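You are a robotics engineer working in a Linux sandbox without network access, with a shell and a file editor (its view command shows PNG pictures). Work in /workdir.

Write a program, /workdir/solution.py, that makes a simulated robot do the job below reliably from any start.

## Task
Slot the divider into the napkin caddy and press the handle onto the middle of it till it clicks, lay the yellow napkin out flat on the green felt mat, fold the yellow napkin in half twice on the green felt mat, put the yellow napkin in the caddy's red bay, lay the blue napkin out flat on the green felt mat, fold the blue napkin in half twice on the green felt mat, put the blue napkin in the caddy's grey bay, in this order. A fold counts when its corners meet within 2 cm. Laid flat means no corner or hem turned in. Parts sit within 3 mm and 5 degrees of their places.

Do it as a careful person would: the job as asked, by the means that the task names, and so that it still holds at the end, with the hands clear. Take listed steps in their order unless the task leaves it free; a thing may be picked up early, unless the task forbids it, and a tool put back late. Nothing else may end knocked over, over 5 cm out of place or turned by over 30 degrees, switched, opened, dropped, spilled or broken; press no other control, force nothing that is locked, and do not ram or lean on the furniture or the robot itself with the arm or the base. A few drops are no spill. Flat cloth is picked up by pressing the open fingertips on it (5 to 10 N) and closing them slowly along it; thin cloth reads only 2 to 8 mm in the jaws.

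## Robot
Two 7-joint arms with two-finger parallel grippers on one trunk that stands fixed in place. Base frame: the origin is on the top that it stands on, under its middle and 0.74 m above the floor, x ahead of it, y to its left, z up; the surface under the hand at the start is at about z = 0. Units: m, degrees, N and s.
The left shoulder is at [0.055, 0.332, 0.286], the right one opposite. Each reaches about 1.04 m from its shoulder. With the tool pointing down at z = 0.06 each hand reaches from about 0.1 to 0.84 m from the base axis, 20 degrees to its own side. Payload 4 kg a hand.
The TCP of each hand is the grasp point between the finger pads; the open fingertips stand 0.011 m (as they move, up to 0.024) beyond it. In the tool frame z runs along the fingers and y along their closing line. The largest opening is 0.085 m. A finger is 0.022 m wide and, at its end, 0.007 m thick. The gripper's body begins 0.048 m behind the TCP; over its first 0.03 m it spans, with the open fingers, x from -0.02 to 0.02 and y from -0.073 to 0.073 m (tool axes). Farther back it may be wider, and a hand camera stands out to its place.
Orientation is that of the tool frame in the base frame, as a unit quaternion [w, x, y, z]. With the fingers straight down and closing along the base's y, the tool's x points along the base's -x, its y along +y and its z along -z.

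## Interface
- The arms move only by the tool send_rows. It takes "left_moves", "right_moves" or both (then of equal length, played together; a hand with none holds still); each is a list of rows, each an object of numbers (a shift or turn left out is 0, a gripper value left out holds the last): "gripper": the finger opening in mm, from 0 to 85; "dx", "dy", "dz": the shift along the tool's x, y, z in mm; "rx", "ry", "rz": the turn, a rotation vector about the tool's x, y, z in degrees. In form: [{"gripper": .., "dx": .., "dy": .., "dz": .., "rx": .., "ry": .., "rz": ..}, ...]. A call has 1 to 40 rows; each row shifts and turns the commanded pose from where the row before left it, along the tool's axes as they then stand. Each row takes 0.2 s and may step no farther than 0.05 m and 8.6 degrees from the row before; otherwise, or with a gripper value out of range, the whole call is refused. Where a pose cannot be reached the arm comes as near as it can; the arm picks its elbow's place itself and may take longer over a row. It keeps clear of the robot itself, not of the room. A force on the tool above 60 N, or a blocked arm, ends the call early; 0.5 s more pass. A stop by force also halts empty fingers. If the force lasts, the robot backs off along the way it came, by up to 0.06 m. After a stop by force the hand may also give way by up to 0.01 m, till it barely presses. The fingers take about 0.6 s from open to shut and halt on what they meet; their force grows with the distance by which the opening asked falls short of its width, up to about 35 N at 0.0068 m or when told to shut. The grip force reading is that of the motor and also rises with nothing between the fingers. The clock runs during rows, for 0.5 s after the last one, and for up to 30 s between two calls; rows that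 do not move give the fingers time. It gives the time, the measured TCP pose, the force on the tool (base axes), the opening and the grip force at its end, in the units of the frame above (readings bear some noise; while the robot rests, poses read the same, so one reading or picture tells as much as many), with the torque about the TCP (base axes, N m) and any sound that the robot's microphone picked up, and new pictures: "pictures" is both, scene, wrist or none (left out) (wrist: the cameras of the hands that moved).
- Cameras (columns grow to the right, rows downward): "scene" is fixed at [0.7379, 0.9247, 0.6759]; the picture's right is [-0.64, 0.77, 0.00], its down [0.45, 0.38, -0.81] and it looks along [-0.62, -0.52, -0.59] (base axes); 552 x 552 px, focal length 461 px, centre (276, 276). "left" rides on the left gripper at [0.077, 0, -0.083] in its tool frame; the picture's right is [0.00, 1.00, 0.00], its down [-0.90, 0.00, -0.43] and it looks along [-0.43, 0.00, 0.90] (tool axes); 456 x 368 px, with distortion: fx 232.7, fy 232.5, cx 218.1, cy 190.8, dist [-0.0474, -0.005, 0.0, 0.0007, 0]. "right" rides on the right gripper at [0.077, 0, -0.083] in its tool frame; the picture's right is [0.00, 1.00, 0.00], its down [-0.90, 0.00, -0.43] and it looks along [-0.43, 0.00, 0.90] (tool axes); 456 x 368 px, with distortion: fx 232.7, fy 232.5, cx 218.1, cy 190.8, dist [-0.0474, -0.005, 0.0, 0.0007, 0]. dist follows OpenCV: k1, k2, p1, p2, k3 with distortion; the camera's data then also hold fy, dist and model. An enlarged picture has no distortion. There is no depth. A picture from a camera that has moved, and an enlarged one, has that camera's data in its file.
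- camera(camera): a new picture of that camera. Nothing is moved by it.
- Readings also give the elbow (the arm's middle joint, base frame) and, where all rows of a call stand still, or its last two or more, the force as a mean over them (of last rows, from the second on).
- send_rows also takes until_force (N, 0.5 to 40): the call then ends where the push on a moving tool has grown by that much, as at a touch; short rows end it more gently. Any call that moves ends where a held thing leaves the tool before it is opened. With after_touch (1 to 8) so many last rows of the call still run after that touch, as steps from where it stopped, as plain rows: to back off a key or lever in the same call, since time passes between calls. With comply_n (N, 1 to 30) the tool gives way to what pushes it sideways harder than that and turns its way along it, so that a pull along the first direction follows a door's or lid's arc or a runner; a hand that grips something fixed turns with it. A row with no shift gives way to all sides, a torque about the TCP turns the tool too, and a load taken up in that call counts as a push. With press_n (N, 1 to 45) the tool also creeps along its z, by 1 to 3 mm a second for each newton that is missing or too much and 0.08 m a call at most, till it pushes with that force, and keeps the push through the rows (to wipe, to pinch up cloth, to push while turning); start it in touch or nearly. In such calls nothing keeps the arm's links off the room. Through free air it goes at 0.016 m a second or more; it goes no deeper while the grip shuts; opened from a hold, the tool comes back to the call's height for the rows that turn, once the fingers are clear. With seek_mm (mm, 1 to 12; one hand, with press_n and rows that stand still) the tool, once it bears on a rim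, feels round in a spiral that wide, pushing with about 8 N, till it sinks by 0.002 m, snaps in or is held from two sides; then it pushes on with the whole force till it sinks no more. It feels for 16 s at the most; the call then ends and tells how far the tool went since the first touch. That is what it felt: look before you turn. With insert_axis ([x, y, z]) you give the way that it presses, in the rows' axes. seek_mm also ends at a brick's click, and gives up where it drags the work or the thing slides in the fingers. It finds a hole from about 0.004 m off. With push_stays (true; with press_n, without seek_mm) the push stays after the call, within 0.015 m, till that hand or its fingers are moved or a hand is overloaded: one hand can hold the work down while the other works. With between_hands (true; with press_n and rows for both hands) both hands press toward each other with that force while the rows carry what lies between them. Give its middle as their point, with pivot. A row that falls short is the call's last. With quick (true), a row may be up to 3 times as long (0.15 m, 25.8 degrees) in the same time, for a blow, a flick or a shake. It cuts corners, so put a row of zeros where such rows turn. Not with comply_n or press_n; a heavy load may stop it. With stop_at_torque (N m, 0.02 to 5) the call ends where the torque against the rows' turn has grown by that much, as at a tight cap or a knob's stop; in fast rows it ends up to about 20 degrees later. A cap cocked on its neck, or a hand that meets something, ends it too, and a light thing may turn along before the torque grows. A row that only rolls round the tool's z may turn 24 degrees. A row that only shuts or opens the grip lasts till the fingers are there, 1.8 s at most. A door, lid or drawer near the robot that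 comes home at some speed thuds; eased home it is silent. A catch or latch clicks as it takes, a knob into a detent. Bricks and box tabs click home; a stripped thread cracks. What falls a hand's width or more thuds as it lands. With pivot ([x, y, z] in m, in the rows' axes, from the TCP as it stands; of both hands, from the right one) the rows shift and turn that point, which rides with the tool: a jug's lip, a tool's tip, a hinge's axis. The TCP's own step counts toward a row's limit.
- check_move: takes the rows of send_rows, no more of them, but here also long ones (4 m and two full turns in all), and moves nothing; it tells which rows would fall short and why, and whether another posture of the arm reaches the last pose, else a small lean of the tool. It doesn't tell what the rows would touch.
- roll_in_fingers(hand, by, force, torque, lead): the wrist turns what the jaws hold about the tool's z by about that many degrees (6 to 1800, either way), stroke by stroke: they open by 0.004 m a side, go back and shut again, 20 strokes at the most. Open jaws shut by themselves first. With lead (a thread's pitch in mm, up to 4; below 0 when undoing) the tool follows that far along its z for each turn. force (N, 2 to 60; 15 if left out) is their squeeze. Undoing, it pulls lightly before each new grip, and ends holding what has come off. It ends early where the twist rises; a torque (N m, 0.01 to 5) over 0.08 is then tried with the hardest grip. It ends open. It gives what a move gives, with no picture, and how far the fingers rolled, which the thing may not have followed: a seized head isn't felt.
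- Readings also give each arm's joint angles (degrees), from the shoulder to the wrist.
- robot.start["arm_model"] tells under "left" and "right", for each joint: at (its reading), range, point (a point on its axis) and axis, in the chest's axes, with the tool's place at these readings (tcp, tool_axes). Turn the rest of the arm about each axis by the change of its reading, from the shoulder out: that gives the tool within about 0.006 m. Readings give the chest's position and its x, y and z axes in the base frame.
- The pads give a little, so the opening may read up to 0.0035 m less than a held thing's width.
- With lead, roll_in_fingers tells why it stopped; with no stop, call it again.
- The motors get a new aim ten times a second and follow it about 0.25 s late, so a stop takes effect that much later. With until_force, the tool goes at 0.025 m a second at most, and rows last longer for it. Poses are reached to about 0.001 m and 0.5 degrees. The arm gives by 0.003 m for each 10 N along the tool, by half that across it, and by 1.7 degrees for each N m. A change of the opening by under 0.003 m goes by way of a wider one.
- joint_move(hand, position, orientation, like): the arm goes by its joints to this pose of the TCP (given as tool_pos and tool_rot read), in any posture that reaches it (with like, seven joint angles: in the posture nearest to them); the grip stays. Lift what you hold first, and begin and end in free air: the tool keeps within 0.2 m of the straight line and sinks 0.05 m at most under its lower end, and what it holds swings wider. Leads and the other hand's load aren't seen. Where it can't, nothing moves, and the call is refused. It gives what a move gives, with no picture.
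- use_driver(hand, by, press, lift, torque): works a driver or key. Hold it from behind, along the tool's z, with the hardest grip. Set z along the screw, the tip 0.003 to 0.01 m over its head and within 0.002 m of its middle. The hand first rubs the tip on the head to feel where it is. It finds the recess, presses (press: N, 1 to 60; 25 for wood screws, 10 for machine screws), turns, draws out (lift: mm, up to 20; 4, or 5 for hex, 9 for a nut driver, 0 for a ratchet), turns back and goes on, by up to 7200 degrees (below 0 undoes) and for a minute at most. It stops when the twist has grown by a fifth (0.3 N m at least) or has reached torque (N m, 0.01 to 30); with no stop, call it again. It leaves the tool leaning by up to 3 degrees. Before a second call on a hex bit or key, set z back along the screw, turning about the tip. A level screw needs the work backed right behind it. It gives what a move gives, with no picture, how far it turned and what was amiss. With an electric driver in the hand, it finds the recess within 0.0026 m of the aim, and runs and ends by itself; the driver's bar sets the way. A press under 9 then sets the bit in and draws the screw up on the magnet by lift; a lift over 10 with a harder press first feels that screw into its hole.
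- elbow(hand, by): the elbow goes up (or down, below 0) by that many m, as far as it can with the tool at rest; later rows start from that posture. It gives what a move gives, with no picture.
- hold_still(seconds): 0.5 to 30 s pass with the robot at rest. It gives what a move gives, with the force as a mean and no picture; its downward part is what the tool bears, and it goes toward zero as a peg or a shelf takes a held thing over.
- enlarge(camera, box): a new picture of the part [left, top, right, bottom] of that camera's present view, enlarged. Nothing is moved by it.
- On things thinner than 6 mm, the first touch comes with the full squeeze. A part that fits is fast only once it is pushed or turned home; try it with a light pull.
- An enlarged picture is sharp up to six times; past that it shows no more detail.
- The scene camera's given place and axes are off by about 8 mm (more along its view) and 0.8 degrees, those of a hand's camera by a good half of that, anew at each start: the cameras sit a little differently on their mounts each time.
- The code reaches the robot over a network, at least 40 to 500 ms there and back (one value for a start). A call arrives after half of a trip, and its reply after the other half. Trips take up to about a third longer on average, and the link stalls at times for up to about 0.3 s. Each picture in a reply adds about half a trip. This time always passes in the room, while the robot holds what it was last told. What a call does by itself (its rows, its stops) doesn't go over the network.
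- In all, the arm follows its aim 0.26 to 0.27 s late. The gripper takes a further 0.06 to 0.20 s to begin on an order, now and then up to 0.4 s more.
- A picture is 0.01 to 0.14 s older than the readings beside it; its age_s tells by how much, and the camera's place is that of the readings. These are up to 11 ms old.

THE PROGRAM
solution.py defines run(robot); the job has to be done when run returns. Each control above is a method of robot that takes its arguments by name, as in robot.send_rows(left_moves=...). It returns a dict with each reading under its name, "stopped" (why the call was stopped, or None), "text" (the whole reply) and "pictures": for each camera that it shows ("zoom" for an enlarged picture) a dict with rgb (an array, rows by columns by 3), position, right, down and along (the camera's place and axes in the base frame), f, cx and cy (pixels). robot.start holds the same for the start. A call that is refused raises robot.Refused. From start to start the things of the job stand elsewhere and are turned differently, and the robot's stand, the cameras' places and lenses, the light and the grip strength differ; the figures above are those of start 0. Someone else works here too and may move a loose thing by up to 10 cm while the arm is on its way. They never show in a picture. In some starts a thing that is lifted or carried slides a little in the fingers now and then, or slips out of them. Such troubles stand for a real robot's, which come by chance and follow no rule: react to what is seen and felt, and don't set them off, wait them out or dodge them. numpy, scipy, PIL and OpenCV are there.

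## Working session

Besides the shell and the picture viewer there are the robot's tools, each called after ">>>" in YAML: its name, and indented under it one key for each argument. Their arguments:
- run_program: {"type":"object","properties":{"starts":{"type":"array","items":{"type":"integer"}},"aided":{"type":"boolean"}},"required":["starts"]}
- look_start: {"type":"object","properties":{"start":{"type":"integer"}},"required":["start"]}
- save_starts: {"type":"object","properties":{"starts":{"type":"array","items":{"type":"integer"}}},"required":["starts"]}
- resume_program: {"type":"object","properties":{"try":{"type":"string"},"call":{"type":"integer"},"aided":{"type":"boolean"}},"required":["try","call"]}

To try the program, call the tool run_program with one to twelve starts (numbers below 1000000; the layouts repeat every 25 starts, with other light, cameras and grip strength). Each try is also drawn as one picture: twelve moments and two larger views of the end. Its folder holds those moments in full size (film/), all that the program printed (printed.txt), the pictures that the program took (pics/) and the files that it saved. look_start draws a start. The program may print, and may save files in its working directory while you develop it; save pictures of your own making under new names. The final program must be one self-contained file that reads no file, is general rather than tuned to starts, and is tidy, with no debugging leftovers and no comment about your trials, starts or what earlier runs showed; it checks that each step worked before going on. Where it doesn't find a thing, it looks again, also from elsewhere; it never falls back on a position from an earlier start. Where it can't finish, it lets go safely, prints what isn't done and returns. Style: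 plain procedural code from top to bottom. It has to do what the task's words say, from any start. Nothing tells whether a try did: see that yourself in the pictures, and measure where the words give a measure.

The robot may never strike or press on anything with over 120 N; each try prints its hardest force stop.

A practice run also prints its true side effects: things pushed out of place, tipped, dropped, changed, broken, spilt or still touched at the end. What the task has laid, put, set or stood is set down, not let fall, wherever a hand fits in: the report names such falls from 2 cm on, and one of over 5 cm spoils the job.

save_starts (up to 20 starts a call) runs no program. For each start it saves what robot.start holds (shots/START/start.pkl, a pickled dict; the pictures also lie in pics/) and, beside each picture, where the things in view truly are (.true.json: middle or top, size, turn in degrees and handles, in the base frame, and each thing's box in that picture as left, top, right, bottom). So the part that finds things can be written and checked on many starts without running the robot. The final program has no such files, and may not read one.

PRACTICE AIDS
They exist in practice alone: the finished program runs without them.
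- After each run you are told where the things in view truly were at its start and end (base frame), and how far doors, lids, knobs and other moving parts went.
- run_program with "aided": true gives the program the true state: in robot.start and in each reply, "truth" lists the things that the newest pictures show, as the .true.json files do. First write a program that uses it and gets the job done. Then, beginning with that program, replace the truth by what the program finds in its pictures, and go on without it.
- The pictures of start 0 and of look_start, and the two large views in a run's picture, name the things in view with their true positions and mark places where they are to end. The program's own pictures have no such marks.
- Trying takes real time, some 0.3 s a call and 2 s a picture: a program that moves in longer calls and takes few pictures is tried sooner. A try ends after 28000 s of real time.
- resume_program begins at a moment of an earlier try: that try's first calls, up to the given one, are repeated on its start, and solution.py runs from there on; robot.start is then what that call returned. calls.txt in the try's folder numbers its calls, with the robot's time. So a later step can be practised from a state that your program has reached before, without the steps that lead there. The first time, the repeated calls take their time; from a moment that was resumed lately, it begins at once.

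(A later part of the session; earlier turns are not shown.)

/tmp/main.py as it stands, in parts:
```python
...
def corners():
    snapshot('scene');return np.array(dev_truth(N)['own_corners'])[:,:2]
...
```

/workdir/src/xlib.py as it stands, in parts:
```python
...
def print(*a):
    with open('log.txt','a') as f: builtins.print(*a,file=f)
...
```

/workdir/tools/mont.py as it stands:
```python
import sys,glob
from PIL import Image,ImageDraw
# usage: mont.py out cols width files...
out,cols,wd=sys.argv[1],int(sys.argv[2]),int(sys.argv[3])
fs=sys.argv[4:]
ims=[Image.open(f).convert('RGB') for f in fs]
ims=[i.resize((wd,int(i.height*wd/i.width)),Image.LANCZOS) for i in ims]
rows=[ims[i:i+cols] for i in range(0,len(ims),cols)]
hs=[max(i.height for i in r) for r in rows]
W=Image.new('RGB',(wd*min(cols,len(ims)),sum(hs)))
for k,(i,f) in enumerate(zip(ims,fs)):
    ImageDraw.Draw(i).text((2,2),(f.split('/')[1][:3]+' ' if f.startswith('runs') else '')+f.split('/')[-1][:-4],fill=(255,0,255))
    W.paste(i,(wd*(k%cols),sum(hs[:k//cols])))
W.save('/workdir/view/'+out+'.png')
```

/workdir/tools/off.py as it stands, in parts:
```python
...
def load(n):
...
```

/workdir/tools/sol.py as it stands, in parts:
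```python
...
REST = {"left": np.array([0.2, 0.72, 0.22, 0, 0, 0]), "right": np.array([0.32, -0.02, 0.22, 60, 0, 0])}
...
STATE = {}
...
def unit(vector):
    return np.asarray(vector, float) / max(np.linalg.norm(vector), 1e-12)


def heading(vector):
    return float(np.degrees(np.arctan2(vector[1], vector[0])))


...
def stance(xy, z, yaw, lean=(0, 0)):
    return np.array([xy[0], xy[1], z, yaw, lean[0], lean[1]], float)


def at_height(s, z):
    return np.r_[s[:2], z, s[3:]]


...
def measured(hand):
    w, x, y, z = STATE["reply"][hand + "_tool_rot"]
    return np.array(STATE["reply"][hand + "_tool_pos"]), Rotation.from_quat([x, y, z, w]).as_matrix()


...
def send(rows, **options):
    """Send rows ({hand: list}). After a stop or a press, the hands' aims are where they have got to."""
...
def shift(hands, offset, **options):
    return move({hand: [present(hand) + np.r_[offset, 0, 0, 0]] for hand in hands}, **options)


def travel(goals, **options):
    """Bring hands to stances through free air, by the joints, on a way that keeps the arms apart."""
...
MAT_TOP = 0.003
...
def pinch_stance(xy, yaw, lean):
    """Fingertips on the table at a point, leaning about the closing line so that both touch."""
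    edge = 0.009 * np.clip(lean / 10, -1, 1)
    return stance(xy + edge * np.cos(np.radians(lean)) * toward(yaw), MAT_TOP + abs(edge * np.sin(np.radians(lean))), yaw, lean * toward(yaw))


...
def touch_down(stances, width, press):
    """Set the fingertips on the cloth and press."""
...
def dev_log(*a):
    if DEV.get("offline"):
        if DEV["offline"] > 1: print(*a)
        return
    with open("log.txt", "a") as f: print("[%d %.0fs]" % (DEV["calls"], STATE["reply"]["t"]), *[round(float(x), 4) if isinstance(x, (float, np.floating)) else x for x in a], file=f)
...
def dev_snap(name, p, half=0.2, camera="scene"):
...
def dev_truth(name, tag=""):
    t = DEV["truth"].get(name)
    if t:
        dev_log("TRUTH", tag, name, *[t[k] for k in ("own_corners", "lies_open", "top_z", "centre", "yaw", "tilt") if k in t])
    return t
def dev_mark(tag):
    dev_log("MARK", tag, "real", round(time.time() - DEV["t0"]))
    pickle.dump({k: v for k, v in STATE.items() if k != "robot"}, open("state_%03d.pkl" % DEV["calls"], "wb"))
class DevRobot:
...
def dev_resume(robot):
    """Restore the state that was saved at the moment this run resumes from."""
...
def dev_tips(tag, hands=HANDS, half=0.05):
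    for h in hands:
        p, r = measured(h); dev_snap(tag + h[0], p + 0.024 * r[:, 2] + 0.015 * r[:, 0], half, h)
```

```bash
cd /workdir && cat src/90_dev.py exp/common.py exp/e8.py tools/b.sh tools/last.sh tools/build.py
```

```text
# ---------------------------------------------------------------- DEV
import pickle, os, time, traceback, sys
np.set_printoptions(precision=4, suppress=True, linewidth=220)
DEV = {"n": 0, "calls": 0, "truth": {}, "t0": time.time()}
def dev_log(*a):
    if DEV.get("offline"):
        if DEV["offline"] > 1: print(*a)
        return
    with open("log.txt", "a") as f: print("[%d %.0fs]" % (DEV["calls"], STATE["reply"]["t"]), *[round(float(x), 4) if isinstance(x, (float, np.floating)) else x for x in a], file=f)
def dev_view(view):
    DEV["n"] += 1
    view["id"] = "%03d_%s_%s" % (DEV["calls"], view["camera"], sys._getframe(2).f_code.co_name)
    view["truth"] = dict(DEV["truth"]); view["mat"] = STATE.get("mat"); view["caddy"] = STATE.get("caddy")
    os.makedirs("v", exist_ok=True)
    pickle.dump(view, open("v/%s.pkl" % view["id"], "wb"))
def dev_img(name, rgb):
    if DEV.get("offline"): DEV["img"] = rgb; return
    os.makedirs("d", exist_ok=True)
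    cv2.imwrite("d/%03d_%s.png" % (DEV["calls"], name), np.clip(rgb, 0, 255).astype(np.uint8)[:, :, ::-1])
def dev_snap(name, p, half=0.2, camera="scene"):
    p = np.r_[p, 0][:3]
    v = close_up(camera, [p + half * np.array(d) for d in np.r_[np.eye(3), -np.eye(3)]])
    im = v["rgb"].copy()
    for n, t in DEV["truth"].items():
        if n.endswith("napkin"):
            for i, u in enumerate(project(v, t["own_corners"]).astype(int)):
                cv2.circle(im, tuple(map(int, u)), 3, (255, 0, 0), 1); cv2.putText(im, str(i), (int(u[0]) + 4, int(u[1]) - 4), 0, 0.45, (255, 0, 0))
    dev_img(name, im)
def dev_truth(name, tag=""):
    t = DEV["truth"].get(name)
    if t:
        dev_log("TRUTH", tag, name, *[t[k] for k in ("own_corners", "lies_open", "top_z", "centre", "yaw", "tilt") if k in t])
    return t
def dev_mark(tag):
    dev_log("MARK", tag, "real", round(time.time() - DEV["t0"]))
    pickle.dump({k: v for k, v in STATE.items() if k != "robot"}, open("state_%03d.pkl" % DEV["calls"], "wb"))
class DevRobot:
    def __init__(self, robot):
        self.r = robot; self.start = robot.start; self.Refused = robot.Refused
        DEV["truth"].update({t["name"]: t for t in robot.start.get("truth", [])})
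    def __getattr__(self, name):
        def call(**kw):
            r = getattr(self.r, name)(**kw); DEV["calls"] += 1
            DEV["truth"].update({t["name"]: t for t in r.get("truth", [])})
            if "t" in r:
                hs = [h for h in HANDS if h + "_moves" in kw or kw.get("hand") == h]
                st = [f.name for f in traceback.extract_stack()[:-1] if f.filename.endswith("solution.py") and f.name not in ("send", "play", "run")]
                extra = {k: r[k] for k in r if not k.startswith(("left_", "right_", "chest", "stopped")) and "allow" not in k and k not in ("text", "t", "truth", "pictures")}
                with open("calls.log", "a") as f:
                    print(DEV["calls"], r["t"], ">".join(st[-3:]), [len(v) for k, v in kw.items() if k.endswith("moves")][:1], {k: v for k, v in kw.items() if not k.endswith("moves")} or "",
                          *["%s %s w%.1f F%s j%d/%d" % (h[0].upper(), ",".join("%.1f" % (1000 * x) for x in r[h + "_tool_pos"]), ",".join("%.1f" % x for x in r[h + "_contact_force"]) and 1000 * r[h + "_grip_width"], ",".join("%.1f" % x for x in r[h + "_contact_force"]), r[h + "_joint angles"][1], r[h + "_joint angles"][2]) for h in hs], (r["stopped"] or "")[:110], extra or "", file=f)
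            return r
        return call
def dev_resume(robot):
    """Restore the state that was saved at the moment this run resumes from."""
    import glob
    if robot.start.get("t", 1) == 0: return False
    for f in sorted(glob.glob("/workdir/runs/*/state_*.pkl"), reverse=True):
        s = pickle.load(open(f, "rb"))
        if -0.3 < robot.start["t"] - s["reply"]["t"] < 6 and all(np.allclose(s["reply"][h + "_joint angles"], robot.start[h + "_joint angles"], atol=0.8) for h in HANDS):
            STATE.update(s); STATE.update(robot=robot, reply=robot.start); DEV["calls"] = int(f[-7:-4]); dev_log("RESUMED", f); return True
    raise SystemExit("no state %s" % {k: v for k, v in robot.start.items() if k == "t" or "joint" in k})
def dev_napkin(name, nap, colour, picks=(), tips=None, truth=None):
    im = np.clip(nap["rgb"] * 1.4, 0, 255).astype(np.uint8).copy()
    px = lambda p: tuple(int(v) for v in cell_of(nap, np.asarray(p)[:2]))
    for p in nap["outline"][::4]: im[px(p)[::-1]] = (255, 255, 255)
    for t in tips if tips is not None else tips_of(nap):
        cv2.circle(im, px(t["at"]), 2, (0, 255, 255), 1)
        cv2.putText(im, "%d" % (100 * t["score"] if "score" in t else t["angle"]), px(t["at"] - 0.018 * t["inward"] + [-0.008, 0.004]), 0, 0.38, (0, 255, 255))
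    t = (truth or DEV["truth"]).get(colour + " napkin")
    for i, c in enumerate(t["own_corners"] if t else []):
        cv2.circle(im, px(c), 4, (255, 0, 0), 1); cv2.putText(im, str(i), px(np.array(c) + [0.005, -0.003, 0]), 0, 0.45, (255, 0, 0))
    for p in picks: cv2.drawMarker(im, px(p), (255, 0, 255), cv2.MARKER_TILTED_CROSS, 8, 2)
    c = np.clip(cell_of(nap, (nap["outline"].min(0) + nap["outline"].max(0)) / 2), 200, max(200, len(im) - 200))
    dev_img(name, im[c[1] - 200:c[1] + 200, c[0] - 200:c[0] + 200])
def dev_tips(tag, hands=HANDS, half=0.05):
    for h in hands:
        p, r = measured(h); dev_snap(tag + h[0], p + 0.024 * r[:, 2] + 0.015 * r[:, 0], half, h)
N='yellow napkin'
def top(tag,near=(0.3,0.36)):
    nap=look_at_napkin('yellow',near);dev_napkin('top',nap,'yellow');dev_snap('side',np.r_[nap['middle'],0.02],0.15)
    return np.array(dev_truth(N,tag)['own_corners'])[:,:2]
def corners():
    snapshot('scene');return np.array(dev_truth(N)['own_corners'])[:,:2]
def seat(ways):
    out={}
    for h,w in ways.items():
        x=pose_of(w[0])[1][:,0];off=0.009*np.clip(x[2]/0.17,-1,1)*x
        out[h]=[s+np.r_[off,0,0,0] for s in w]
    return out
def part(W,a,b=None): return {h:w[a:b] for h,w in W.items()}
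def first(W): return {h:w[0] for h,w in W.items()}
def plough(S,inward,width,press=5,n=5):
    touch_down(S,width,press)
    rows={}
    for h in S:
        d=STATE['aim'][h][1].T@np.r_[inward[h],0]*(width/2-3)/n
        rows[h]=[dict(gripper=width*(1-k/n),dx=d[0],dy=d[1],dz=d[2]) for k in range(1,n+1)]+[{'dz':0.}]*3
    send(rows,press_n=press)
def run(robot):
    robot=DevRobot(robot);dev_resume(robot)
    C=corners()
    s=pinch_stance(C[1]+[0.012,-0.004],45,-22)
    travel({'left':at_height(s,0.08)},grip=0);touch_down({'left':s},0,3)
    move({'left':[present('left')+[-0.025,0.02,0,0,0,0]]},step=0.006,press_n=3,settle=0);shift(['left'],(0,0,0.07))
    C=corners()
    a,b=(C[0]+C[1])/2,(C[2]+C[3])/2;c=(a+b)/2;y0=heading(a-b);half=np.linalg.norm(a-b)/2-0.016
    g=np.array([0.29,0.3]);d=np.array([0,1.]);W={}
    for h,k in (('left',1),('right',-1)):
        S=lambda mid,z,y,r=half-0.002: stance(mid+k*r*toward(y),z,y)
        W[h]=[S(c,MAT_TOP,y0,half),S(c,0.14,y0),S(g-0.05*d,0.14,y0/2),S(g-0.13*d,0.125,0),S(g-0.07*d,0.107,0),S(g-0.02*d,0.082,0),S(g+0.02*d,0.045,0),S(g+0.045*d,0.014,0)]
    cost,W=fit_ways(W,[(0,15,0),(10,15,15),(10,15,20),(10,20,20),(10,20,20),(10,20,20),(8,20,15),(5,20,10)]);W=seat(W);dev_log(cost,W)
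    travel({h:at_height(W[h][0],0.08) for h in HANDS},grip=50)
    pinch(first(W),50);move(part(W,1,4),step=0.02);dev_snap('hang',[0.28,0.2,0.08],0.17);dev_truth(N,'hang')
    move(part(W,4),step=0.015);dev_snap('laid',[0.29,0.3,0.03],0.15)
    set_grip(HANDS,24);move({h:[W[h][-1]+np.r_[0.03*d,0,0,0,0],W[h][-1]+np.r_[0.03*d,0.05,0,0,0]] for h in HANDS},step=0.012)
    C=top('fold1',g);dev_mark('fold1')
cd /workdir; cat exp/common.py exp/$1.py > /tmp/main.py; python3 tools/build.py dev /tmp/main.py && [ -n "$2" ] && python3 -u tools/dry.py $2 v > /tmp/dry.txt 2>&1; [ -n "$2" ] && (grep -q "dry ok" /tmp/dry.txt && tail -n 1 /tmp/dry.txt || (grep ease /tmp/dry.txt | tail -n 2; grep -v "  ease" /tmp/dry.txt | grep -v "\^\^\|~~" | tail -n 7 | cut -c1-200))
cd /workdir; date +%T; R=$(ls -d runs/* | tail -n 1); grep -E "${3:-pinch \[|stopped|reach}" $R/calls.log | cut -c1-190; sed 's/yellow napkin //;s/blue napkin //' $R/log.txt | grep -v RESUMED | cut -c1-190; rm -f view/a.png; python3 tools/mont.py a ${1:-5} ${2:-340} $R/d/*.png
import sys,glob,re
# build.py dev [main file] | final
parts=sorted(glob.glob('/workdir/src/[1-8]*.py'))
s=''.join(open(p).read() for p in parts)
if sys.argv[1]=='final':
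    s=''.join(l for l in s.splitlines(True) if not l.rstrip().endswith('# DEV')).rstrip()+'\n'
else:
    s+=open('/workdir/src/90_dev.py').read()
    open('/workdir/tools/sol.py','w').write(s)
    if len(sys.argv)>2: s+=open(sys.argv[2]).read()
compile(s,'s','exec')
if sys.argv[1]!='lib': open('/workdir/solution.py','w').write(s)
```

View /workdir/view/a.png

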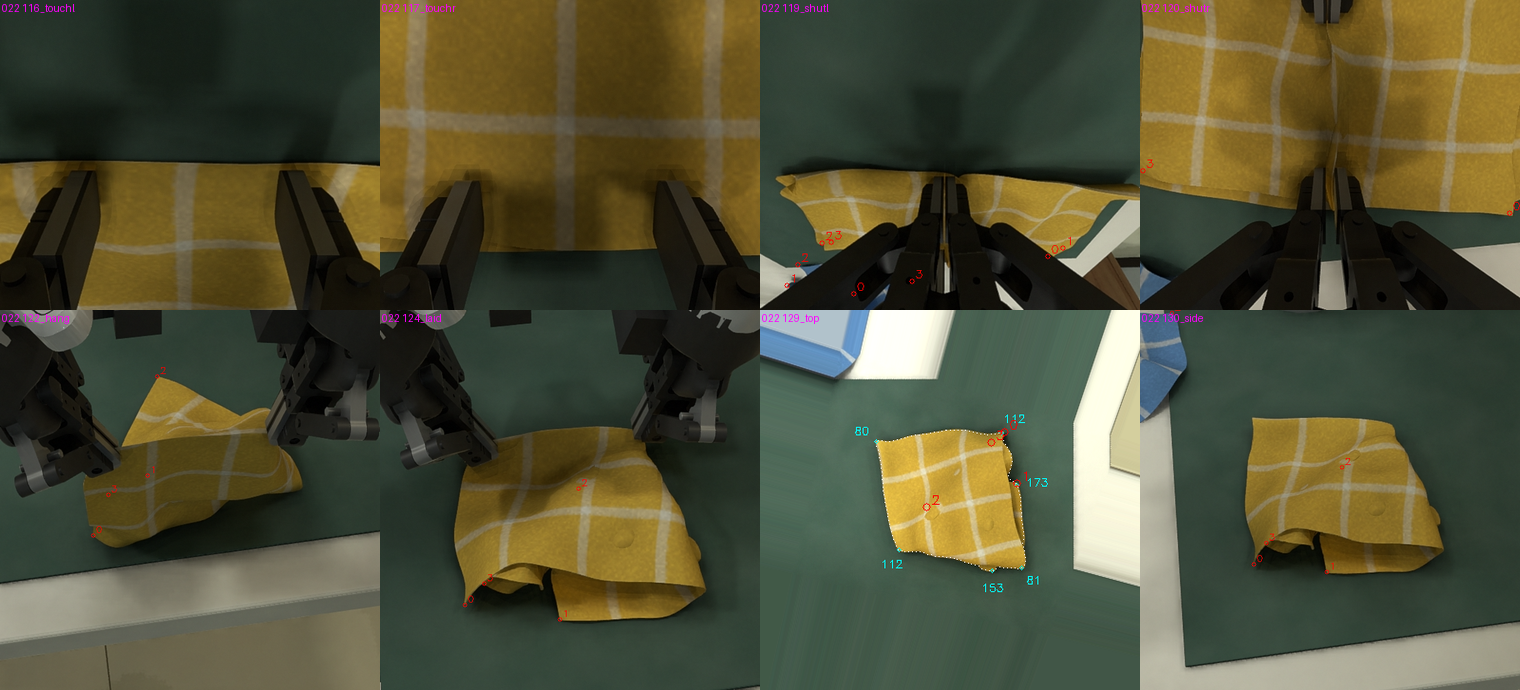

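View /workdir/start0/pics/000_scene.png

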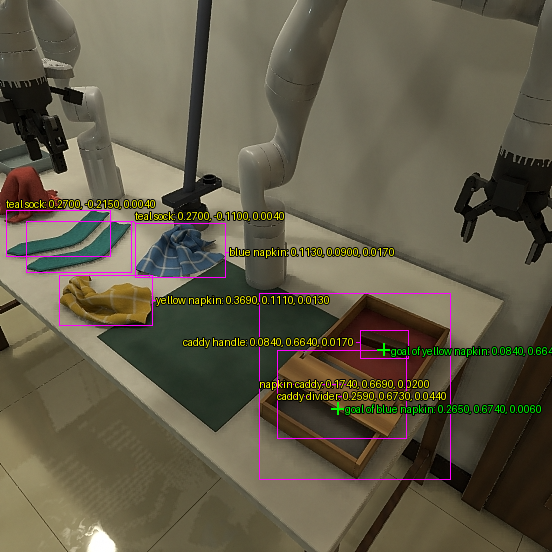

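```bash
cd /workdir && cat exp/e9.py exp/e6.py tools/dry.py tools/off.py; ls runs; python3 - <<'E'
import json
t=json.load(open('shots/0/pics/000_scene.true.json')) if __import__('os').path.exists('shots/0/pics/000_scene.true.json') else None
import glob;print(glob.glob('shots/0/*')+glob.glob('shots/0/pics/*'))
for x in t['things']: print(x)
print({k:v for k,v in t.items() if k!='things'})
E
```

```text
def run(robot):
    robot=DevRobot(robot);dev_resume(robot)
    C=corners();n=(C[1]+C[2])/2;u=unit(C[1]-C[2]);v=np.array([-u[1],u[0]]);y0=heading(v)
    s=pinch_stance(n+0.11*v,y0,-10)
    travel({'left':at_height(s,0.06)},grip=80);touch_down({'left':s+[0,0,-0.008,0,0,0]},80,2.5)
    move({'left':[present('left')+np.r_[0.007*v,0,0,0,0]]},step=0.003,press_n=2.5,settle=1);shift(['left'],(0,0,0.05))
    C=corners();n=(C[1]+C[2])/2
    a,b=n+0.128*v,n+0.005*v;c=(a+b)/2;half=np.linalg.norm(a-b)/2
    g=np.array([0.3,0.33]);d=np.array([-1.,0]);W={}
    for h,k in (('left',1),('right',-1)):
        S=lambda mid,z,y,r=half-0.001: stance(mid+k*r*toward(y),z,y,(-15 if k>0 else 25)*toward(y))
        W[h]=[S(c,MAT_TOP,y0,half),S(c,0.14,y0),S(g-0.05*d,0.14,90),S(g-0.13*d,0.125,90),S(g-0.07*d,0.107,90),S(g-0.02*d,0.082,90),S(g+0.02*d,0.047,90),S(g+0.045*d,0.018,90)]
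    cost,W=fit_ways(W,[(0,4,0),(10,8,15),(10,8,20),(10,8,20),(10,8,20),(10,8,20),(8,8,15),(5,8,10)]);W=seat(W);dev_log(cost,first(W))
    travel({h:at_height(W[h][0],0.06) for h in HANDS},grip=56)
    touch_down(first(W),56,6);dev_tips('touch')
    send({h:[{'gripper':28.},{'gripper':0.},{'dz':0.}] for h in HANDS},press_n=6);dev_tips('shut',half=0.09);dev_truth(N,'shut')
    move(part(W,1,4),step=0.02);dev_snap('hang',[0.43,0.33,0.08],0.12);dev_truth(N,'hang')
    move(part(W,4),step=0.015);dev_snap('laid',[0.3,0.33,0.03],0.12)
    set_grip(HANDS,28);move({h:[W[h][-1]+np.r_[0.03*d,0,0,0,0],W[h][-1]+np.r_[0.03*d,0.05,0,0,0]] for h in HANDS},step=0.012)
    C=top('fold2',g);dev_mark('fold2')
def run(robot):
    robot=DevRobot(robot);dev_resume(robot);N='yellow napkin'
    def top(tag):
        nap=look_at_napkin('yellow',(0.28,0.36));dev_napkin('top',nap,'yellow');dev_snap('side',[0.33,0.36,0.02],0.15)
        return np.array(dev_truth(N,tag)['own_corners'])[:,:2]
    snapshot('scene');C=np.array(dev_truth(N)['own_corners'])[:,:2]
    s=pinch_stance(C[1]+[0.012,-0.004],45,-22)
    travel({'left':at_height(s,0.08)},grip=0);touch_down({'left':s},0,3)
    move({'left':[present('left')+[-0.025,0.02,0,0,0,0]]},step=0.006,press_n=3,settle=0);shift(['left'],(0,0,0.07))
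    snapshot('scene');C=np.array(dev_truth(N)['own_corners'])[:,:2]
    C[2]+=[0.005,-0.003];v=unit(C[1]-C[2]);u=unit(C[0]+C[3]-C[1]-C[2]);yaw=heading(v)
    S={'left':pinch_stance(C[1]+0.017*u-0.018*v,yaw,-20),'right':pinch_stance(C[2]+0.017*u+0.018*v,yaw,18)}
    travel({h:at_height(S[h],0.08) for h in HANDS},grip=42)
    pinch(S,42);dev_tips('shut');dev_snap('shut',[0.28,0.36,0.03],0.17);dev_truth(N,'shut')
    def at(h,a,d,lean,z):
        s=S[h]+np.r_[0.097*(1-np.cos(np.radians(a)))*d,0.07*np.sin(np.radians(a))+z*a/180,0,-lean*d*a/180]
        if lean: s[5]*=1-a/180*0.7
        return s
    move({h:[at(h,a,u,35*(h=='left'),0.012) for a in range(20,181,20)] for h in HANDS},step=0.015);dev_snap('end',[0.33,0.36,0.03],0.15);dev_truth(N,'end')
    set_grip(HANDS,70);dev_tips('open')
    shift(HANDS,(0,0,0.07),step=0.015)
    C=top('fold1');dev_mark('fold1')
    c=np.array(DEV['truth'][N]['centre'][:2]);v=unit(C[0]+C[1]-C[2]-C[3]);yaw=heading(v)-90
    e=min((C[2]-c)@v,(C[3]-c)@v)
    s=pinch_stance(c+(e+0.017)*v,yaw,-10);S={'left':s}
    travel({'left':at_height(s,0.08)},grip=44);pinch(S,44,8);dev_tips('shut',['left'],0.08)
    move({'left':[at('left',a,v,0,0.018) for a in range(20,101,20)]},step=0.015);dev_snap('mid',[0.33,0.36,0.03],0.15)
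    move({'left':[at('left',a,v,0,0.018) for a in range(120,181,20)]},step=0.015);dev_tips('end',['left'],0.08);dev_truth(N,'end')
    let_go(['left'],70);top('fold2');dev_mark('fold2')
"""Kinematic dry run of solution.py from a saved state: dry.py state.pkl"""
import sys,pickle,glob,os,numpy as np,tempfile
from scipy.spatial.transform import Rotation
f=os.path.abspath(sys.argv[1]);st=pickle.load(open(f,'rb'))
G={};exec(compile(open('/workdir/solution.py').read(),'/workdir/solution.py','exec'),G)
vs=[pickle.load(open(p,'rb')) for p in sorted(glob.glob(os.path.dirname(f)+'/v/*.pkl')) if int(os.path.basename(p)[:3])<=int(f[-7:-4])]
class R:
    Refused=Exception
    def __init__(s):
        s.start=s.r=dict(st['reply']);s.pose={h:[np.array(x) for x in st['aim'][h]] for h in ('left','right')}
    def send_rows(s,**k):
        r=dict(s.r);r['stopped']=None
        for h in ('left','right'):
            p,m=s.pose[h]
            for row in k.get(h+'_moves',[]):
                d=np.array([row.get(a,0) for a in ('dx','dy','dz')])/1e3;w=np.array([row.get(a,0) for a in ('rx','ry','rz')])
                assert k.get('quick') or (np.linalg.norm(d)<=0.05 and np.linalg.norm(w)<=8.6),row
                p=p+m@d;m=m@Rotation.from_rotvec(w,degrees=True).as_matrix()
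                if 'gripper' in row: r[h+'_grip_width']=max(row['gripper']/1e3,0.0025)
            s.pose[h]=p,m;r[h+'_tool_pos']=list(p);r[h+'_tool_rot']=list(np.roll(Rotation.from_matrix(m).as_quat(),1))
            r[h+'_contact_force']=r[h+'_mean force']=[0,0,k.get('press_n',0)];r[h+'_joint angles']=[0]*7
        r['t']+=0.5+0.2*max(len(k.get(h+'_moves',[])) for h in ('left','right'));s.r=r;return r
    def camera(s,camera,box=None):
        v=[v for v in vs if v['camera']==camera][-1]
        pic=dict(rgb=v['rgb'],position=v['given_pos'],right=v['given_axes'][0],down=v['given_axes'][1],along=v['given_axes'][2],f=v['f'][0],cx=v['centre'][0]+.5,cy=v['centre'][1]+.5,dist=v['dist'])
        return {'pictures':{camera:pic,'zoom':pic},'truth':list(vs[-1]['truth'].values())}
    enlarge=camera
    def elbow(s,**k): return s.r
    hold_still=elbow
eo=G['ease_of']
def ease_of(tr):
    e=eo(tr)
    if e<0 and len(sys.argv)>2:
        for h in tr:
            b=G['arm_body'](h,*tr[h]);i=b[2].argmin();print('  ease %.2f'%e,h,i,'of',len(b[2]),'%.2f'%b[2][i],b[3][i].round(),G['stance_of']((tr[h][0][i],tr[h][1][i])).round(2))
    return e
G['ease_of']=ease_of
os.chdir(tempfile.mkdtemp());r=R();G['run'](r);print('dry ok',round(r.r['t']-r.start['t']),'s',os.getcwd())
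import sys,pickle,glob,json,time;sys.path.insert(0,'/workdir/tools')
from sol import *
DEV['offline']=1
def load(n):
    class R: start=pickle.load(open(f'/workdir/shots/{n}/start.pkl','rb'))
    begin(R)
    T={}
    for c in ('scene','left','right'):
        for t in json.load(open(f'/workdir/shots/{n}/pics/000_{c}.true.json'))['things']: T[t['name']]=t
    STATE['mat']=np.r_[T['green felt mat']['top'][:2],0,0.366,0.346]
    c=T['napkin caddy'];A=turn('z',c['yaw']-90)
    STATE['obstacles']=[(np.array(c['centre']),A,np.array([0.185,0.095,0.02])),(np.r_[c['centre'][:2],0.04],A,np.array([0.004,0.107,0.038])),(np.r_[c['centre'][:2],0.08],A,np.array([0.011,0.045,0.012]))]
    STATE['aim']={h:pose_of(REST[h]) for h in HANDS}
    return T
002_start1
004_start2
005_start2
006_start2
007_start21
007_start8
007_start9
008_start8
009_start8
010_start8
011_start21
011_start8
011_start9
012_start1
012_start11
012_start2
012_start21
012_start7
012_start9
013_start7
014_start7
015_start7
016_start7
017_start7
018_start7
019_start7
020_start7
021_start7
022_start7
['shots/0/start.pkl', 'shots/0/pics', 'shots/0/pics/000_scene.png', 'shots/0/pics/000_left.json', 'shots/0/pics/000_left.png', 'shots/0/pics/000_scene.json', 'shots/0/pics/000_scene.true.json', 'shots/0/pics/000_right.true.json', 'shots/0/pics/000_right.png', 'shots/0/pics/000_left.true.json', 'shots/0/pics/000_right.json']
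{'name': 'napkin caddy', 'centre': [0.174, 0.669, 0.02], 'size': [0.19, 0.37, 0.04], 'yaw': -87.0, 'tilt': 0, 'foot_top_z': [0.0, 0.04], 'box': [259, 293, 450, 479]}
{'name': 'caddy divider', 'centre': [0.259, 0.673, 0.044], 'size': [0.214, 0.007, 0.07], 'yaw': -87.0, 'tilt': 90, 'foot_top_z': [0.04, 0.047], 'box': [277, 350, 406, 438]}
{'name': 'caddy handle', 'centre': [0.084, 0.664, 0.017], 'size': [0.09, 0.022, 0.022], 'yaw': -77.0, 'tilt': 0, 'foot_top_z': [0.006, 0.028], 'box': [360, 330, 408, 358]}
{'name': 'yellow napkin', 'centre': [0.369, 0.111, 0.013], 'corners': [[0.434, 0.056, 0.016], [0.352, 0.251, 0.01], [0.276, 0.171, 0.014], [0.36, -0.001, 0.002]], 'top_z': 0.044, 'own_corners': [[0.335, 0.021, 0.001], [0.419, 0.082, 0.001], [0.322, 0.215, 0.004], [0.301, 0.093, 0.001]], 'lies_open': 0.34, 'box': [59, 275, 152, 325]}
{'name': 'green felt mat', 'top': [0.25, 0.375, 0.003], 'size': [0.346, 0.366], 'yaw': 90.0}
{'name': "caddy's red bay", 'top': [0.084, 0.664, 0.006], 'size': [0.176, 0.174], 'yaw': -87.0}
{'name': 'blue napkin', 'centre': [0.113, 0.09, 0.017], 'corners': [[0.245, 0.07, 0.011], [0.176, 0.18, 0.007], [0.029, 0.131, 0.016], [0.077, 0.015, 0.004]], 'top_z': 0.056, 'own_corners': [[0.11, 0.062, 0.001], [0.029, 0.131, 0.016], [0.061, 0.197, 0.007], [0.239, 0.081, 0.001]], 'lies_open': 0.37, 'box': [135, 223, 225, 277]}
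{'name': "caddy's grey bay", 'top': [0.265, 0.674, 0.006], 'size': [0.176, 0.174], 'yaw': -87.0}
{'name': 'teal sock', 'centre': [0.27, -0.11, 0.004], 'corners': [[0.411, -0.146, 0.005], [0.398, -0.101, 0.006], [0.119, -0.122, 0.006], [0.147, -0.172, 0.007]], 'top_z': 0.012, 'own_corners': [[0.413, -0.142, 0.005], [0.276, -0.044, 0.005], [0.119, -0.122, 0.006], [0.147, -0.172, 0.007]], 'lies_open': 1.0, 'neck': [0.299, -0.114, 0.001], 'box': [26, 221, 131, 272]}
{'name': 'teal sock', 'centre': [0.27, -0.215, 0.004], 'corners': [[0.411, -0.251, 0.005], [0.398, -0.206, 0.006], [0.119, -0.227, 0.006], [0.147, -0.277, 0.007]], 'top_z': 0.012, 'own_corners': [[0.413, -0.247, 0.005], [0.276, -0.149, 0.005], [0.119, -0.227, 0.006], [0.147, -0.277, 0.007]], 'lies_open': 1.0, 'neck': [0.299, -0.219, 0.001], 'box': [6, 210, 110, 256]}
{'time_s': 0.0}
```

```bash
cd /workdir && cut -c1-230 runs/022_start7/log.txt; cut -c1-200 runs/022_start7/calls.log | sed -n 8,20p
```

```text
[102 321s] RESUMED /workdir/runs/021_start7/state_102.pkl
[103 321s] TRUTH  yellow napkin [[0.42, 0.223, 0.006], [0.419, 0.225, 0.004], [0.144, 0.252, 0.004], [0.146, 0.259, 0.006]] 0.51 0.021 [0.29, 0.299, 0.005]
[111 340s] TRUTH  yellow napkin [[0.418, 0.224, 0.006], [0.419, 0.225, 0.004], [0.144, 0.252, 0.004], [0.147, 0.26, 0.007]] 0.51 0.022 [0.29, 0.3, 0.005]
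[111 340s] 1.8251 {'left': array([  0.2932,   0.3573,   0.0056,  84.3926,  -1.622 , -16.5206]), 'right': array([ 0.2828,  0.2517,  0.0066, 84.3926,  2.2865, 23.288 ])}
[120 358s] TRUTH shut yellow napkin [[0.396, 0.222, 0.009], [0.411, 0.232, 0.004], [0.152, 0.267, 0.004], [0.166, 0.272, 0.005]] 0.45 0.025 [0.293, 0.304, 0.006]
[122 364s] TRUTH hang yellow napkin [[0.412, 0.265, 0.005], [0.371, 0.307, 0.004], [0.289, 0.325, 0.004], [0.385, 0.278, 0.009]] 0.2 0.138 [0.392, 0.335, 0.053]
[130 379s] TRUTH fold2 yellow napkin [[0.362, 0.256, 0.008], [0.375, 0.31, 0.004], [0.28, 0.335, 0.004], [0.348, 0.267, 0.013]] 0.25 0.048 [0.317, 0.329, 0.019]
[130 379s] MARK fold2 real 362
112 344.5 travel [13]  L 293.9,364.1,82.0 w56.0 F-0.6,0.5,1.0 j23/-9 R 281.1,242.3,80.0 w56.1 F0.0,-0.8,0.1 j42/10  
113 346.6 touch_down>move [6]  L 294.6,366.3,31.1 w56.0 F-0.3,-0.6,1.4 j33/-11 R 281.5,241.4,30.8 w56.1 F0.1,1.1,-0.4 j47/4  
114 348.2 touch_down [3] {'press_n': 6} L 294.3,364.5,26.2 w56.0 F0.7,0.1,0.9 j34/-12 R 281.9,244.6,27.3 w56.5 F-0.3,-1.9,4.8 j48/4  
115 349.7 touch_down [3] {'press_n': 6} L 294.5,364.2,25.9 w56.2 F0.7,0.4,5.4 j34/-12 R 282.0,244.7,27.3 w56.5 F-0.7,-2.3,5.0 j48/4  
118 358.2  [3] {'press_n': 6} L 293.8,364.9,30.2 w0.6 F-2.3,1.0,6.0 j34/-12 R 284.1,245.8,31.2 w4.7 F1.4,0.3,6.1 j47/4  
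121 364.1 move [19]  L 430.1,389.2,149.8 w0.6 F0.3,0.2,0.2 j24/-4 R 430.6,266.3,146.2 w1.7 F0.1,0.6,-0.2 j48/11  
123 369.5 move [19]  L 256.7,389.4,44.1 w0.6 F-0.7,-0.3,-0.4 j30/-2 R 254.9,267.0,42.3 w1.7 F1.5,0.8,2.9 j47/3  
125 371.8 set_grip [2]  L 256.8,389.5,44.2 w27.5 F0.8,0.0,-0.1 j30/-2 R 253.1,266.3,40.0 w28.1 F-0.3,-0.9,0.2 j47/3  
126 374.9 move [11]  L 228.0,388.4,93.4 w27.5 F-0.4,0.0,-0.1 j18/0 R 224.3,265.1,90.1 w28.1 F-0.8,-0.2,-0.7 j41/9  
127 379.0 top>look_at_napkin>travel [14]  L 365.6,273.8,358.4 w85.1 F-1.0,-0.2,0.2 j9/-5 R 319.9,-19.6,243.2 w85.3 F0.0,-0.5,-1.0 j18/36  
```

```bash
cd /workdir && cat > exp/e10.py <<'E'
def run(robot):
    robot=DevRobot(robot);dev_resume(robot)
    C=corners();n=(C[1]+C[2])/2;u=unit(C[1]-C[2]);v=np.array([-u[1],u[0]]);y0=heading(v)
    R=['right']
    for press in (30,14):
        s=pinch_stance(n+0.012*v,y0+180,0)
        travel({'right':at_height(s,0.06),'left':REST['left']},grip=60)
        touch_down({'right':s},60,press);dev_tips('touch',R)
        send({'right':[{'gripper':float(g)} for g in range(54,-1,-6)]+[{'dz':0.}]},press_n=press);dev_tips('shut',R,half=0.09);dev_truth(N,'shut%d'%press)
        shift(R,(0,0,0.04),step=0.01);dev_tips('up',R,half=0.09);dev_snap('up',np.r_[n+0.05*v,0.02],0.14);dev_truth(N,'up')
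        shift(R,(0,0,-0.037),step=0.01);send({'right':[{'dz':0.}]*3},press_n=press);send({'right':[{'gripper':float(g)} for g in range(6,61,9)]+[{'dz':0.}]},press_n=press)
        shift(R,(0,0,0.05));dev_tips('after',R,half=0.09);dev_truth(N,'after')
E
bash tools/b.sh e10 runs/021_start7/state_102.pkl
```

```text
IndexError: list index out of range
```

```bash
cd /workdir && sed -i "s/v=\[v for v in vs if v\['camera'\]==camera\]\[-1\]/v=([st['lens'][camera]]+[v for v in vs if v['camera']==camera])[-1]/" tools/dry.py && bash tools/b.sh e10 runs/021_start7/state_102.pkl
```

```text
dry ok 38 s /tmp/tmph2wqklcu
```

>>> resume_program:
  try: "021_start7"
  call: 102
  aided: true

```text
start 7: the program crashed; ended at 350 s after 10 calls; force stops 0; side effects: yellow napkin is still touched; picture: runs/023_start7/film.png
truly, at the start (base frame, m): napkin caddy middle [0.258, 0.663, 0.02], turned 94.0 degrees; caddy divider middle [0.173, 0.658, 0.044], turned 94.0 degrees; caddy handle middle [0.348, 0.669, 0.017], turned 104.0 degrees; yellow napkin middle [0.366, 0.165, 0.017], its own corners [[0.359, 0.057, 0.001], [0.417, 0.141, 0.001], [0.299, 0.26, 0.006], [0.309, 0.14, 0.001]], 32% lying open; green felt mat top [0.25, 0.375, 0.003], turned 90.0 degrees; caddy's red bay top [0.349, 0.669, 0.006], turned 94.0 degrees; blue napkin middle [0.119, 0.102, 0.016], its own corners [[0.093, 0.046, 0.001], [0.04, 0.152, 0.012], [0.089, 0.209, 0.004], [0.217, 0.113, 0.001]], 36% lying open; caddy's grey bay top [0.168, 0.658, 0.006], turned 94.0 degrees; teal sock middle [0.27, -0.11, 0.004], its own corners (two of the hem, then the upper outer ends) [[0.413, -0.142, 0.005], [0.276, -0.044, 0.005], [0.119, -0.122, 0.006], [0.147, -0.172, 0.007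]], the middle of its top edge [0.299, -0.114, 0.001], 100% lying open; teal sock middle [0.27, -0.215, 0.004], its own corners (two of the hem, then the upper outer ends) [[0.413, -0.247, 0.005], [0.276, -0.149, 0.005], [0.119, -0.227, 0.006], [0.147, -0.277, 0.007]], the middle of its top edge [0.299, -0.219, 0.001], 100% lying open
truly, at the end (base frame, m): napkin caddy middle [0.258, 0.663, 0.02], turned 94.0 degrees; caddy divider middle [0.173, 0.658, 0.044], turned 94.0 degrees; caddy handle middle [0.348, 0.669, 0.017], turned 104.0 degrees; yellow napkin middle [0.291, 0.289, 0.011], its own corners [[0.386, 0.201, 0.004], [0.413, 0.224, 0.004], [0.147, 0.252, 0.004], [0.207, 0.238, 0.007]], 46% lying open; green felt mat top [0.25, 0.375, 0.003], turned 90.0 degrees; caddy's red bay top [0.349, 0.669, 0.006], turned 94.0 degrees; blue napkin middle [0.119, 0.102, 0.016], its own corners [[0.093, 0.046, 0.001], [0.04, 0.152, 0.012], [0.088, 0.208, 0.004], [0.217, 0.113, 0.001]], 36% lying open; teal sock middle [0.27, -0.11, 0.004], its own corners (two of the hem, then the upper outer ends) [[0.413, -0.142, 0.005], [0.276, -0.044, 0.005], [0.119, -0.122, 0.006], [0.147, -0.172, 0.007]], the middle of its top edge [0.299, -0.114, 0.001], 100% lying open
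Traceback (most recent call last):
  File "solution.py", line 915, in run
    shift(R,(0,0,0.04),step=0.01);dev_tips('up',R,half=0.09);dev_snap('up',np.r_[n+0.05*v,0.02],0.14);dev_truth(N,'up')
    ~~~~~^^^^^^^^^^^^^^^^^^^^^^^^
  File "solution.py", line 250, in shift
    return move({hand: [present(hand) + np.r_[offset, 0, 0, 0]] for hand in hands}, **options)
  File "solution.py", line 246, in move
    return play(tracks, **options)
  File "solution.py", line 228, in play
    raise Setback(f"the {hand} hand fell short of its aim")
<run_path>.Setback: the right hand fell short of its aim
```

```bash
cd /workdir && bash tools/last.sh 5 340 "press_n|shift"
```

```text
15:33:11
107 334.4 touch_down [3] {'press_n': 30} R 283.9,252.1,23.0 w61.6 F-2.6,-5.1,17.3 j58/11  
108 336.4 touch_down [3] {'press_n': 30} R 284.3,252.8,22.7 w62.0 F-1.3,-8.0,28.8 j59/11  
110 346.5  [11] {'press_n': 30} R 283.2,259.1,28.7 w6.3 F-2.5,-0.6,29.4 j58/11  
112 349.9 shift>move [9]  R 282.5,251.3,45.7 w1.8 F0.2,0.0,-0.8 j57/12  
[103 321s] TRUTH  [[0.42, 0.223, 0.006], [0.419, 0.225, 0.004], [0.144, 0.252, 0.004], [0.146, 0.259, 0.006]] 0.51 0.021 [0.29, 0.299, 0.005]
[111 346s] TRUTH shut30 [[0.38, 0.21, 0.011], [0.413, 0.224, 0.004], [0.144, 0.252, 0.004], [0.176, 0.242, 0.004]] 0.46 0.025 [0.288, 0.294, 0.007]
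```

View /workdir/view/a.png

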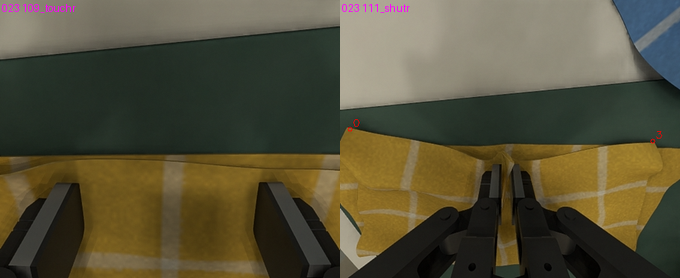

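```bash
cd /workdir && python3 - <<'E'
s=open('exp/common.py').read()
s+='''def rise(hands,by,step=0.01):
    try: shift(hands,(0,0,by),step=step)
    except Setback as e: dev_log('rise',e)
    for h in hands: STATE['aim'][h]=measured(h)
'''
open('exp/common.py','w').write(s)
E
cat > exp/e11.py <<'E'
def run(robot):
    robot=DevRobot(robot);dev_resume(robot)
    C=corners();n=(C[1]+C[2])/2;u=unit(C[1]-C[2]);v=np.array([-u[1],u[0]]);y0=heading(v)
    R=['right'];n=n-0.004*v
    w=50;D=0.042
    s=stance(n+(D-w/2000)*v,MAT_TOP-0.002,heading(u),3*v)
    travel({'right':at_height(s,0.06),'left':REST['left']},grip=w)
    touch_down({'right':s},w,5);dev_tips('touch',R);dev_snap('touch',np.r_[n+0.02*v,0.01],0.06)
    d=STATE['aim']['right'][1].T@np.r_[v,0]*(w/2-3)/6
    for part_ in (range(1,4),range(4,7)):
        send({'right':[dict(gripper=w*(1-k/6),dx=d[0],dy=d[1],dz=d[2]) for k in part_]+[{'dz':0.}]*2},press_n=5);dev_tips('shut',R,half=0.07)
    dev_truth(N,'shut')
    rise(R,0.04);dev_tips('up',R,half=0.09);dev_snap('up',np.r_[n+0.05*v,0.02],0.14);dev_truth(N,'up');dev_mark('ploughed')
E
bash tools/b.sh e11 runs/021_start7/state_102.pkl
```

```text
dry ok 13 s /tmp/tmpojhpu3d4
```

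>>> resume_program:
  try: "021_start7"
  call: 102
  aided: true

```text
start 7: the program ran to its end; ended at 342 s after 14 calls; force stops 0; side effects: yellow napkin is still touched; picture: runs/024_start7/film.png
truly, at the start (base frame, m): napkin caddy middle [0.258, 0.663, 0.02], turned 94.0 degrees; caddy divider middle [0.173, 0.658, 0.044], turned 94.0 degrees; caddy handle middle [0.348, 0.669, 0.017], turned 104.0 degrees; yellow napkin middle [0.366, 0.165, 0.017], its own corners [[0.359, 0.057, 0.001], [0.417, 0.141, 0.001], [0.299, 0.26, 0.006], [0.309, 0.14, 0.001]], 32% lying open; green felt mat top [0.25, 0.375, 0.003], turned 90.0 degrees; caddy's red bay top [0.349, 0.669, 0.006], turned 94.0 degrees; blue napkin middle [0.119, 0.102, 0.016], its own corners [[0.093, 0.046, 0.001], [0.04, 0.152, 0.012], [0.089, 0.209, 0.004], [0.217, 0.113, 0.001]], 36% lying open; caddy's grey bay top [0.168, 0.658, 0.006], turned 94.0 degrees; teal sock middle [0.27, -0.11, 0.004], its own corners (two of the hem, then the upper outer ends) [[0.413, -0.142, 0.005], [0.276, -0.044, 0.005], [0.119, -0.122, 0.006], [0.147, -0.172, 0.007]], the middle of its top edge [0.299, -0.114, 0.001], 100% lying open; teal sock middle [0.27, -0.215, 0.004], its own corners (two of the hem, then the upper outer ends) [[0.413, -0.247, 0.005], [0.276, -0.149, 0.005], [0.119, -0.227, 0.006], [0.147, -0.277, 0.007]], the middle of its top edge [0.299, -0.219, 0.001], 100% lying open
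truly, at the end (base frame, m): napkin caddy middle [0.258, 0.663, 0.02], turned 94.0 degrees; caddy divider middle [0.173, 0.658, 0.044], turned 94.0 degrees; caddy handle middle [0.348, 0.669, 0.017], turned 104.0 degrees; yellow napkin middle [0.292, 0.301, 0.016], its own corners [[0.391, 0.217, 0.004], [0.403, 0.227, 0.004], [0.178, 0.237, 0.004], [0.174, 0.247, 0.005]], 43% lying open; green felt mat top [0.25, 0.375, 0.003], turned 90.0 degrees; caddy's red bay top [0.349, 0.669, 0.006], turned 94.0 degrees; blue napkin middle [0.119, 0.102, 0.016], its own corners [[0.093, 0.046, 0.001], [0.04, 0.152, 0.012], [0.088, 0.208, 0.004], [0.217, 0.113, 0.001]], 36% lying open; teal sock middle [0.27, -0.11, 0.004], its own corners (two of the hem, then the upper outer ends) [[0.413, -0.142, 0.005], [0.276, -0.044, 0.005], [0.119, -0.122, 0.006], [0.147, -0.172, 0.007]], the middle of its top edge [0.299, -0.114, 0.001], 100% lying open
```

```bash
cd /workdir && bash tools/last.sh 3 500 "press_n|shift"
```

```text
15:35:33
107 332.1 touch_down [3] {'press_n': 5} R 282.9,250.0,25.3 w50.4 F-1.5,-0.2,3.9 j57/17  
110 335.2  [5] {'press_n': 5} R 285.4,260.1,27.7 w24.3 F0.5,-3.1,4.0 j58/17  
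112 337.8  [5] {'press_n': 5} R 286.0,271.3,28.3 w2.1 F-0.5,-2.2,5.6 j59/17  
114 341.1 rise>shift>move [9]  R 284.5,272.1,65.2 w2.1 F-0.6,-0.1,-0.4 j56/18  
[103 321s] TRUTH  [[0.42, 0.223, 0.006], [0.419, 0.225, 0.004], [0.144, 0.252, 0.004], [0.146, 0.259, 0.006]] 0.51 0.021 [0.29, 0.299, 0.005]
[113 338s] TRUTH shut [[0.407, 0.224, 0.004], [0.404, 0.228, 0.004], [0.173, 0.238, 0.005], [0.169, 0.249, 0.006]] 0.45 0.028 [0.292, 0.303, 0.007]
[116 341s] TRUTH up [[0.391, 0.217, 0.004], [0.403, 0.227, 0.004], [0.178, 0.237, 0.004], [0.174, 0.247, 0.005]] 0.43 0.06 [0.292, 0.301, 0.016]
[116 341s] MARK ploughed real 78
```

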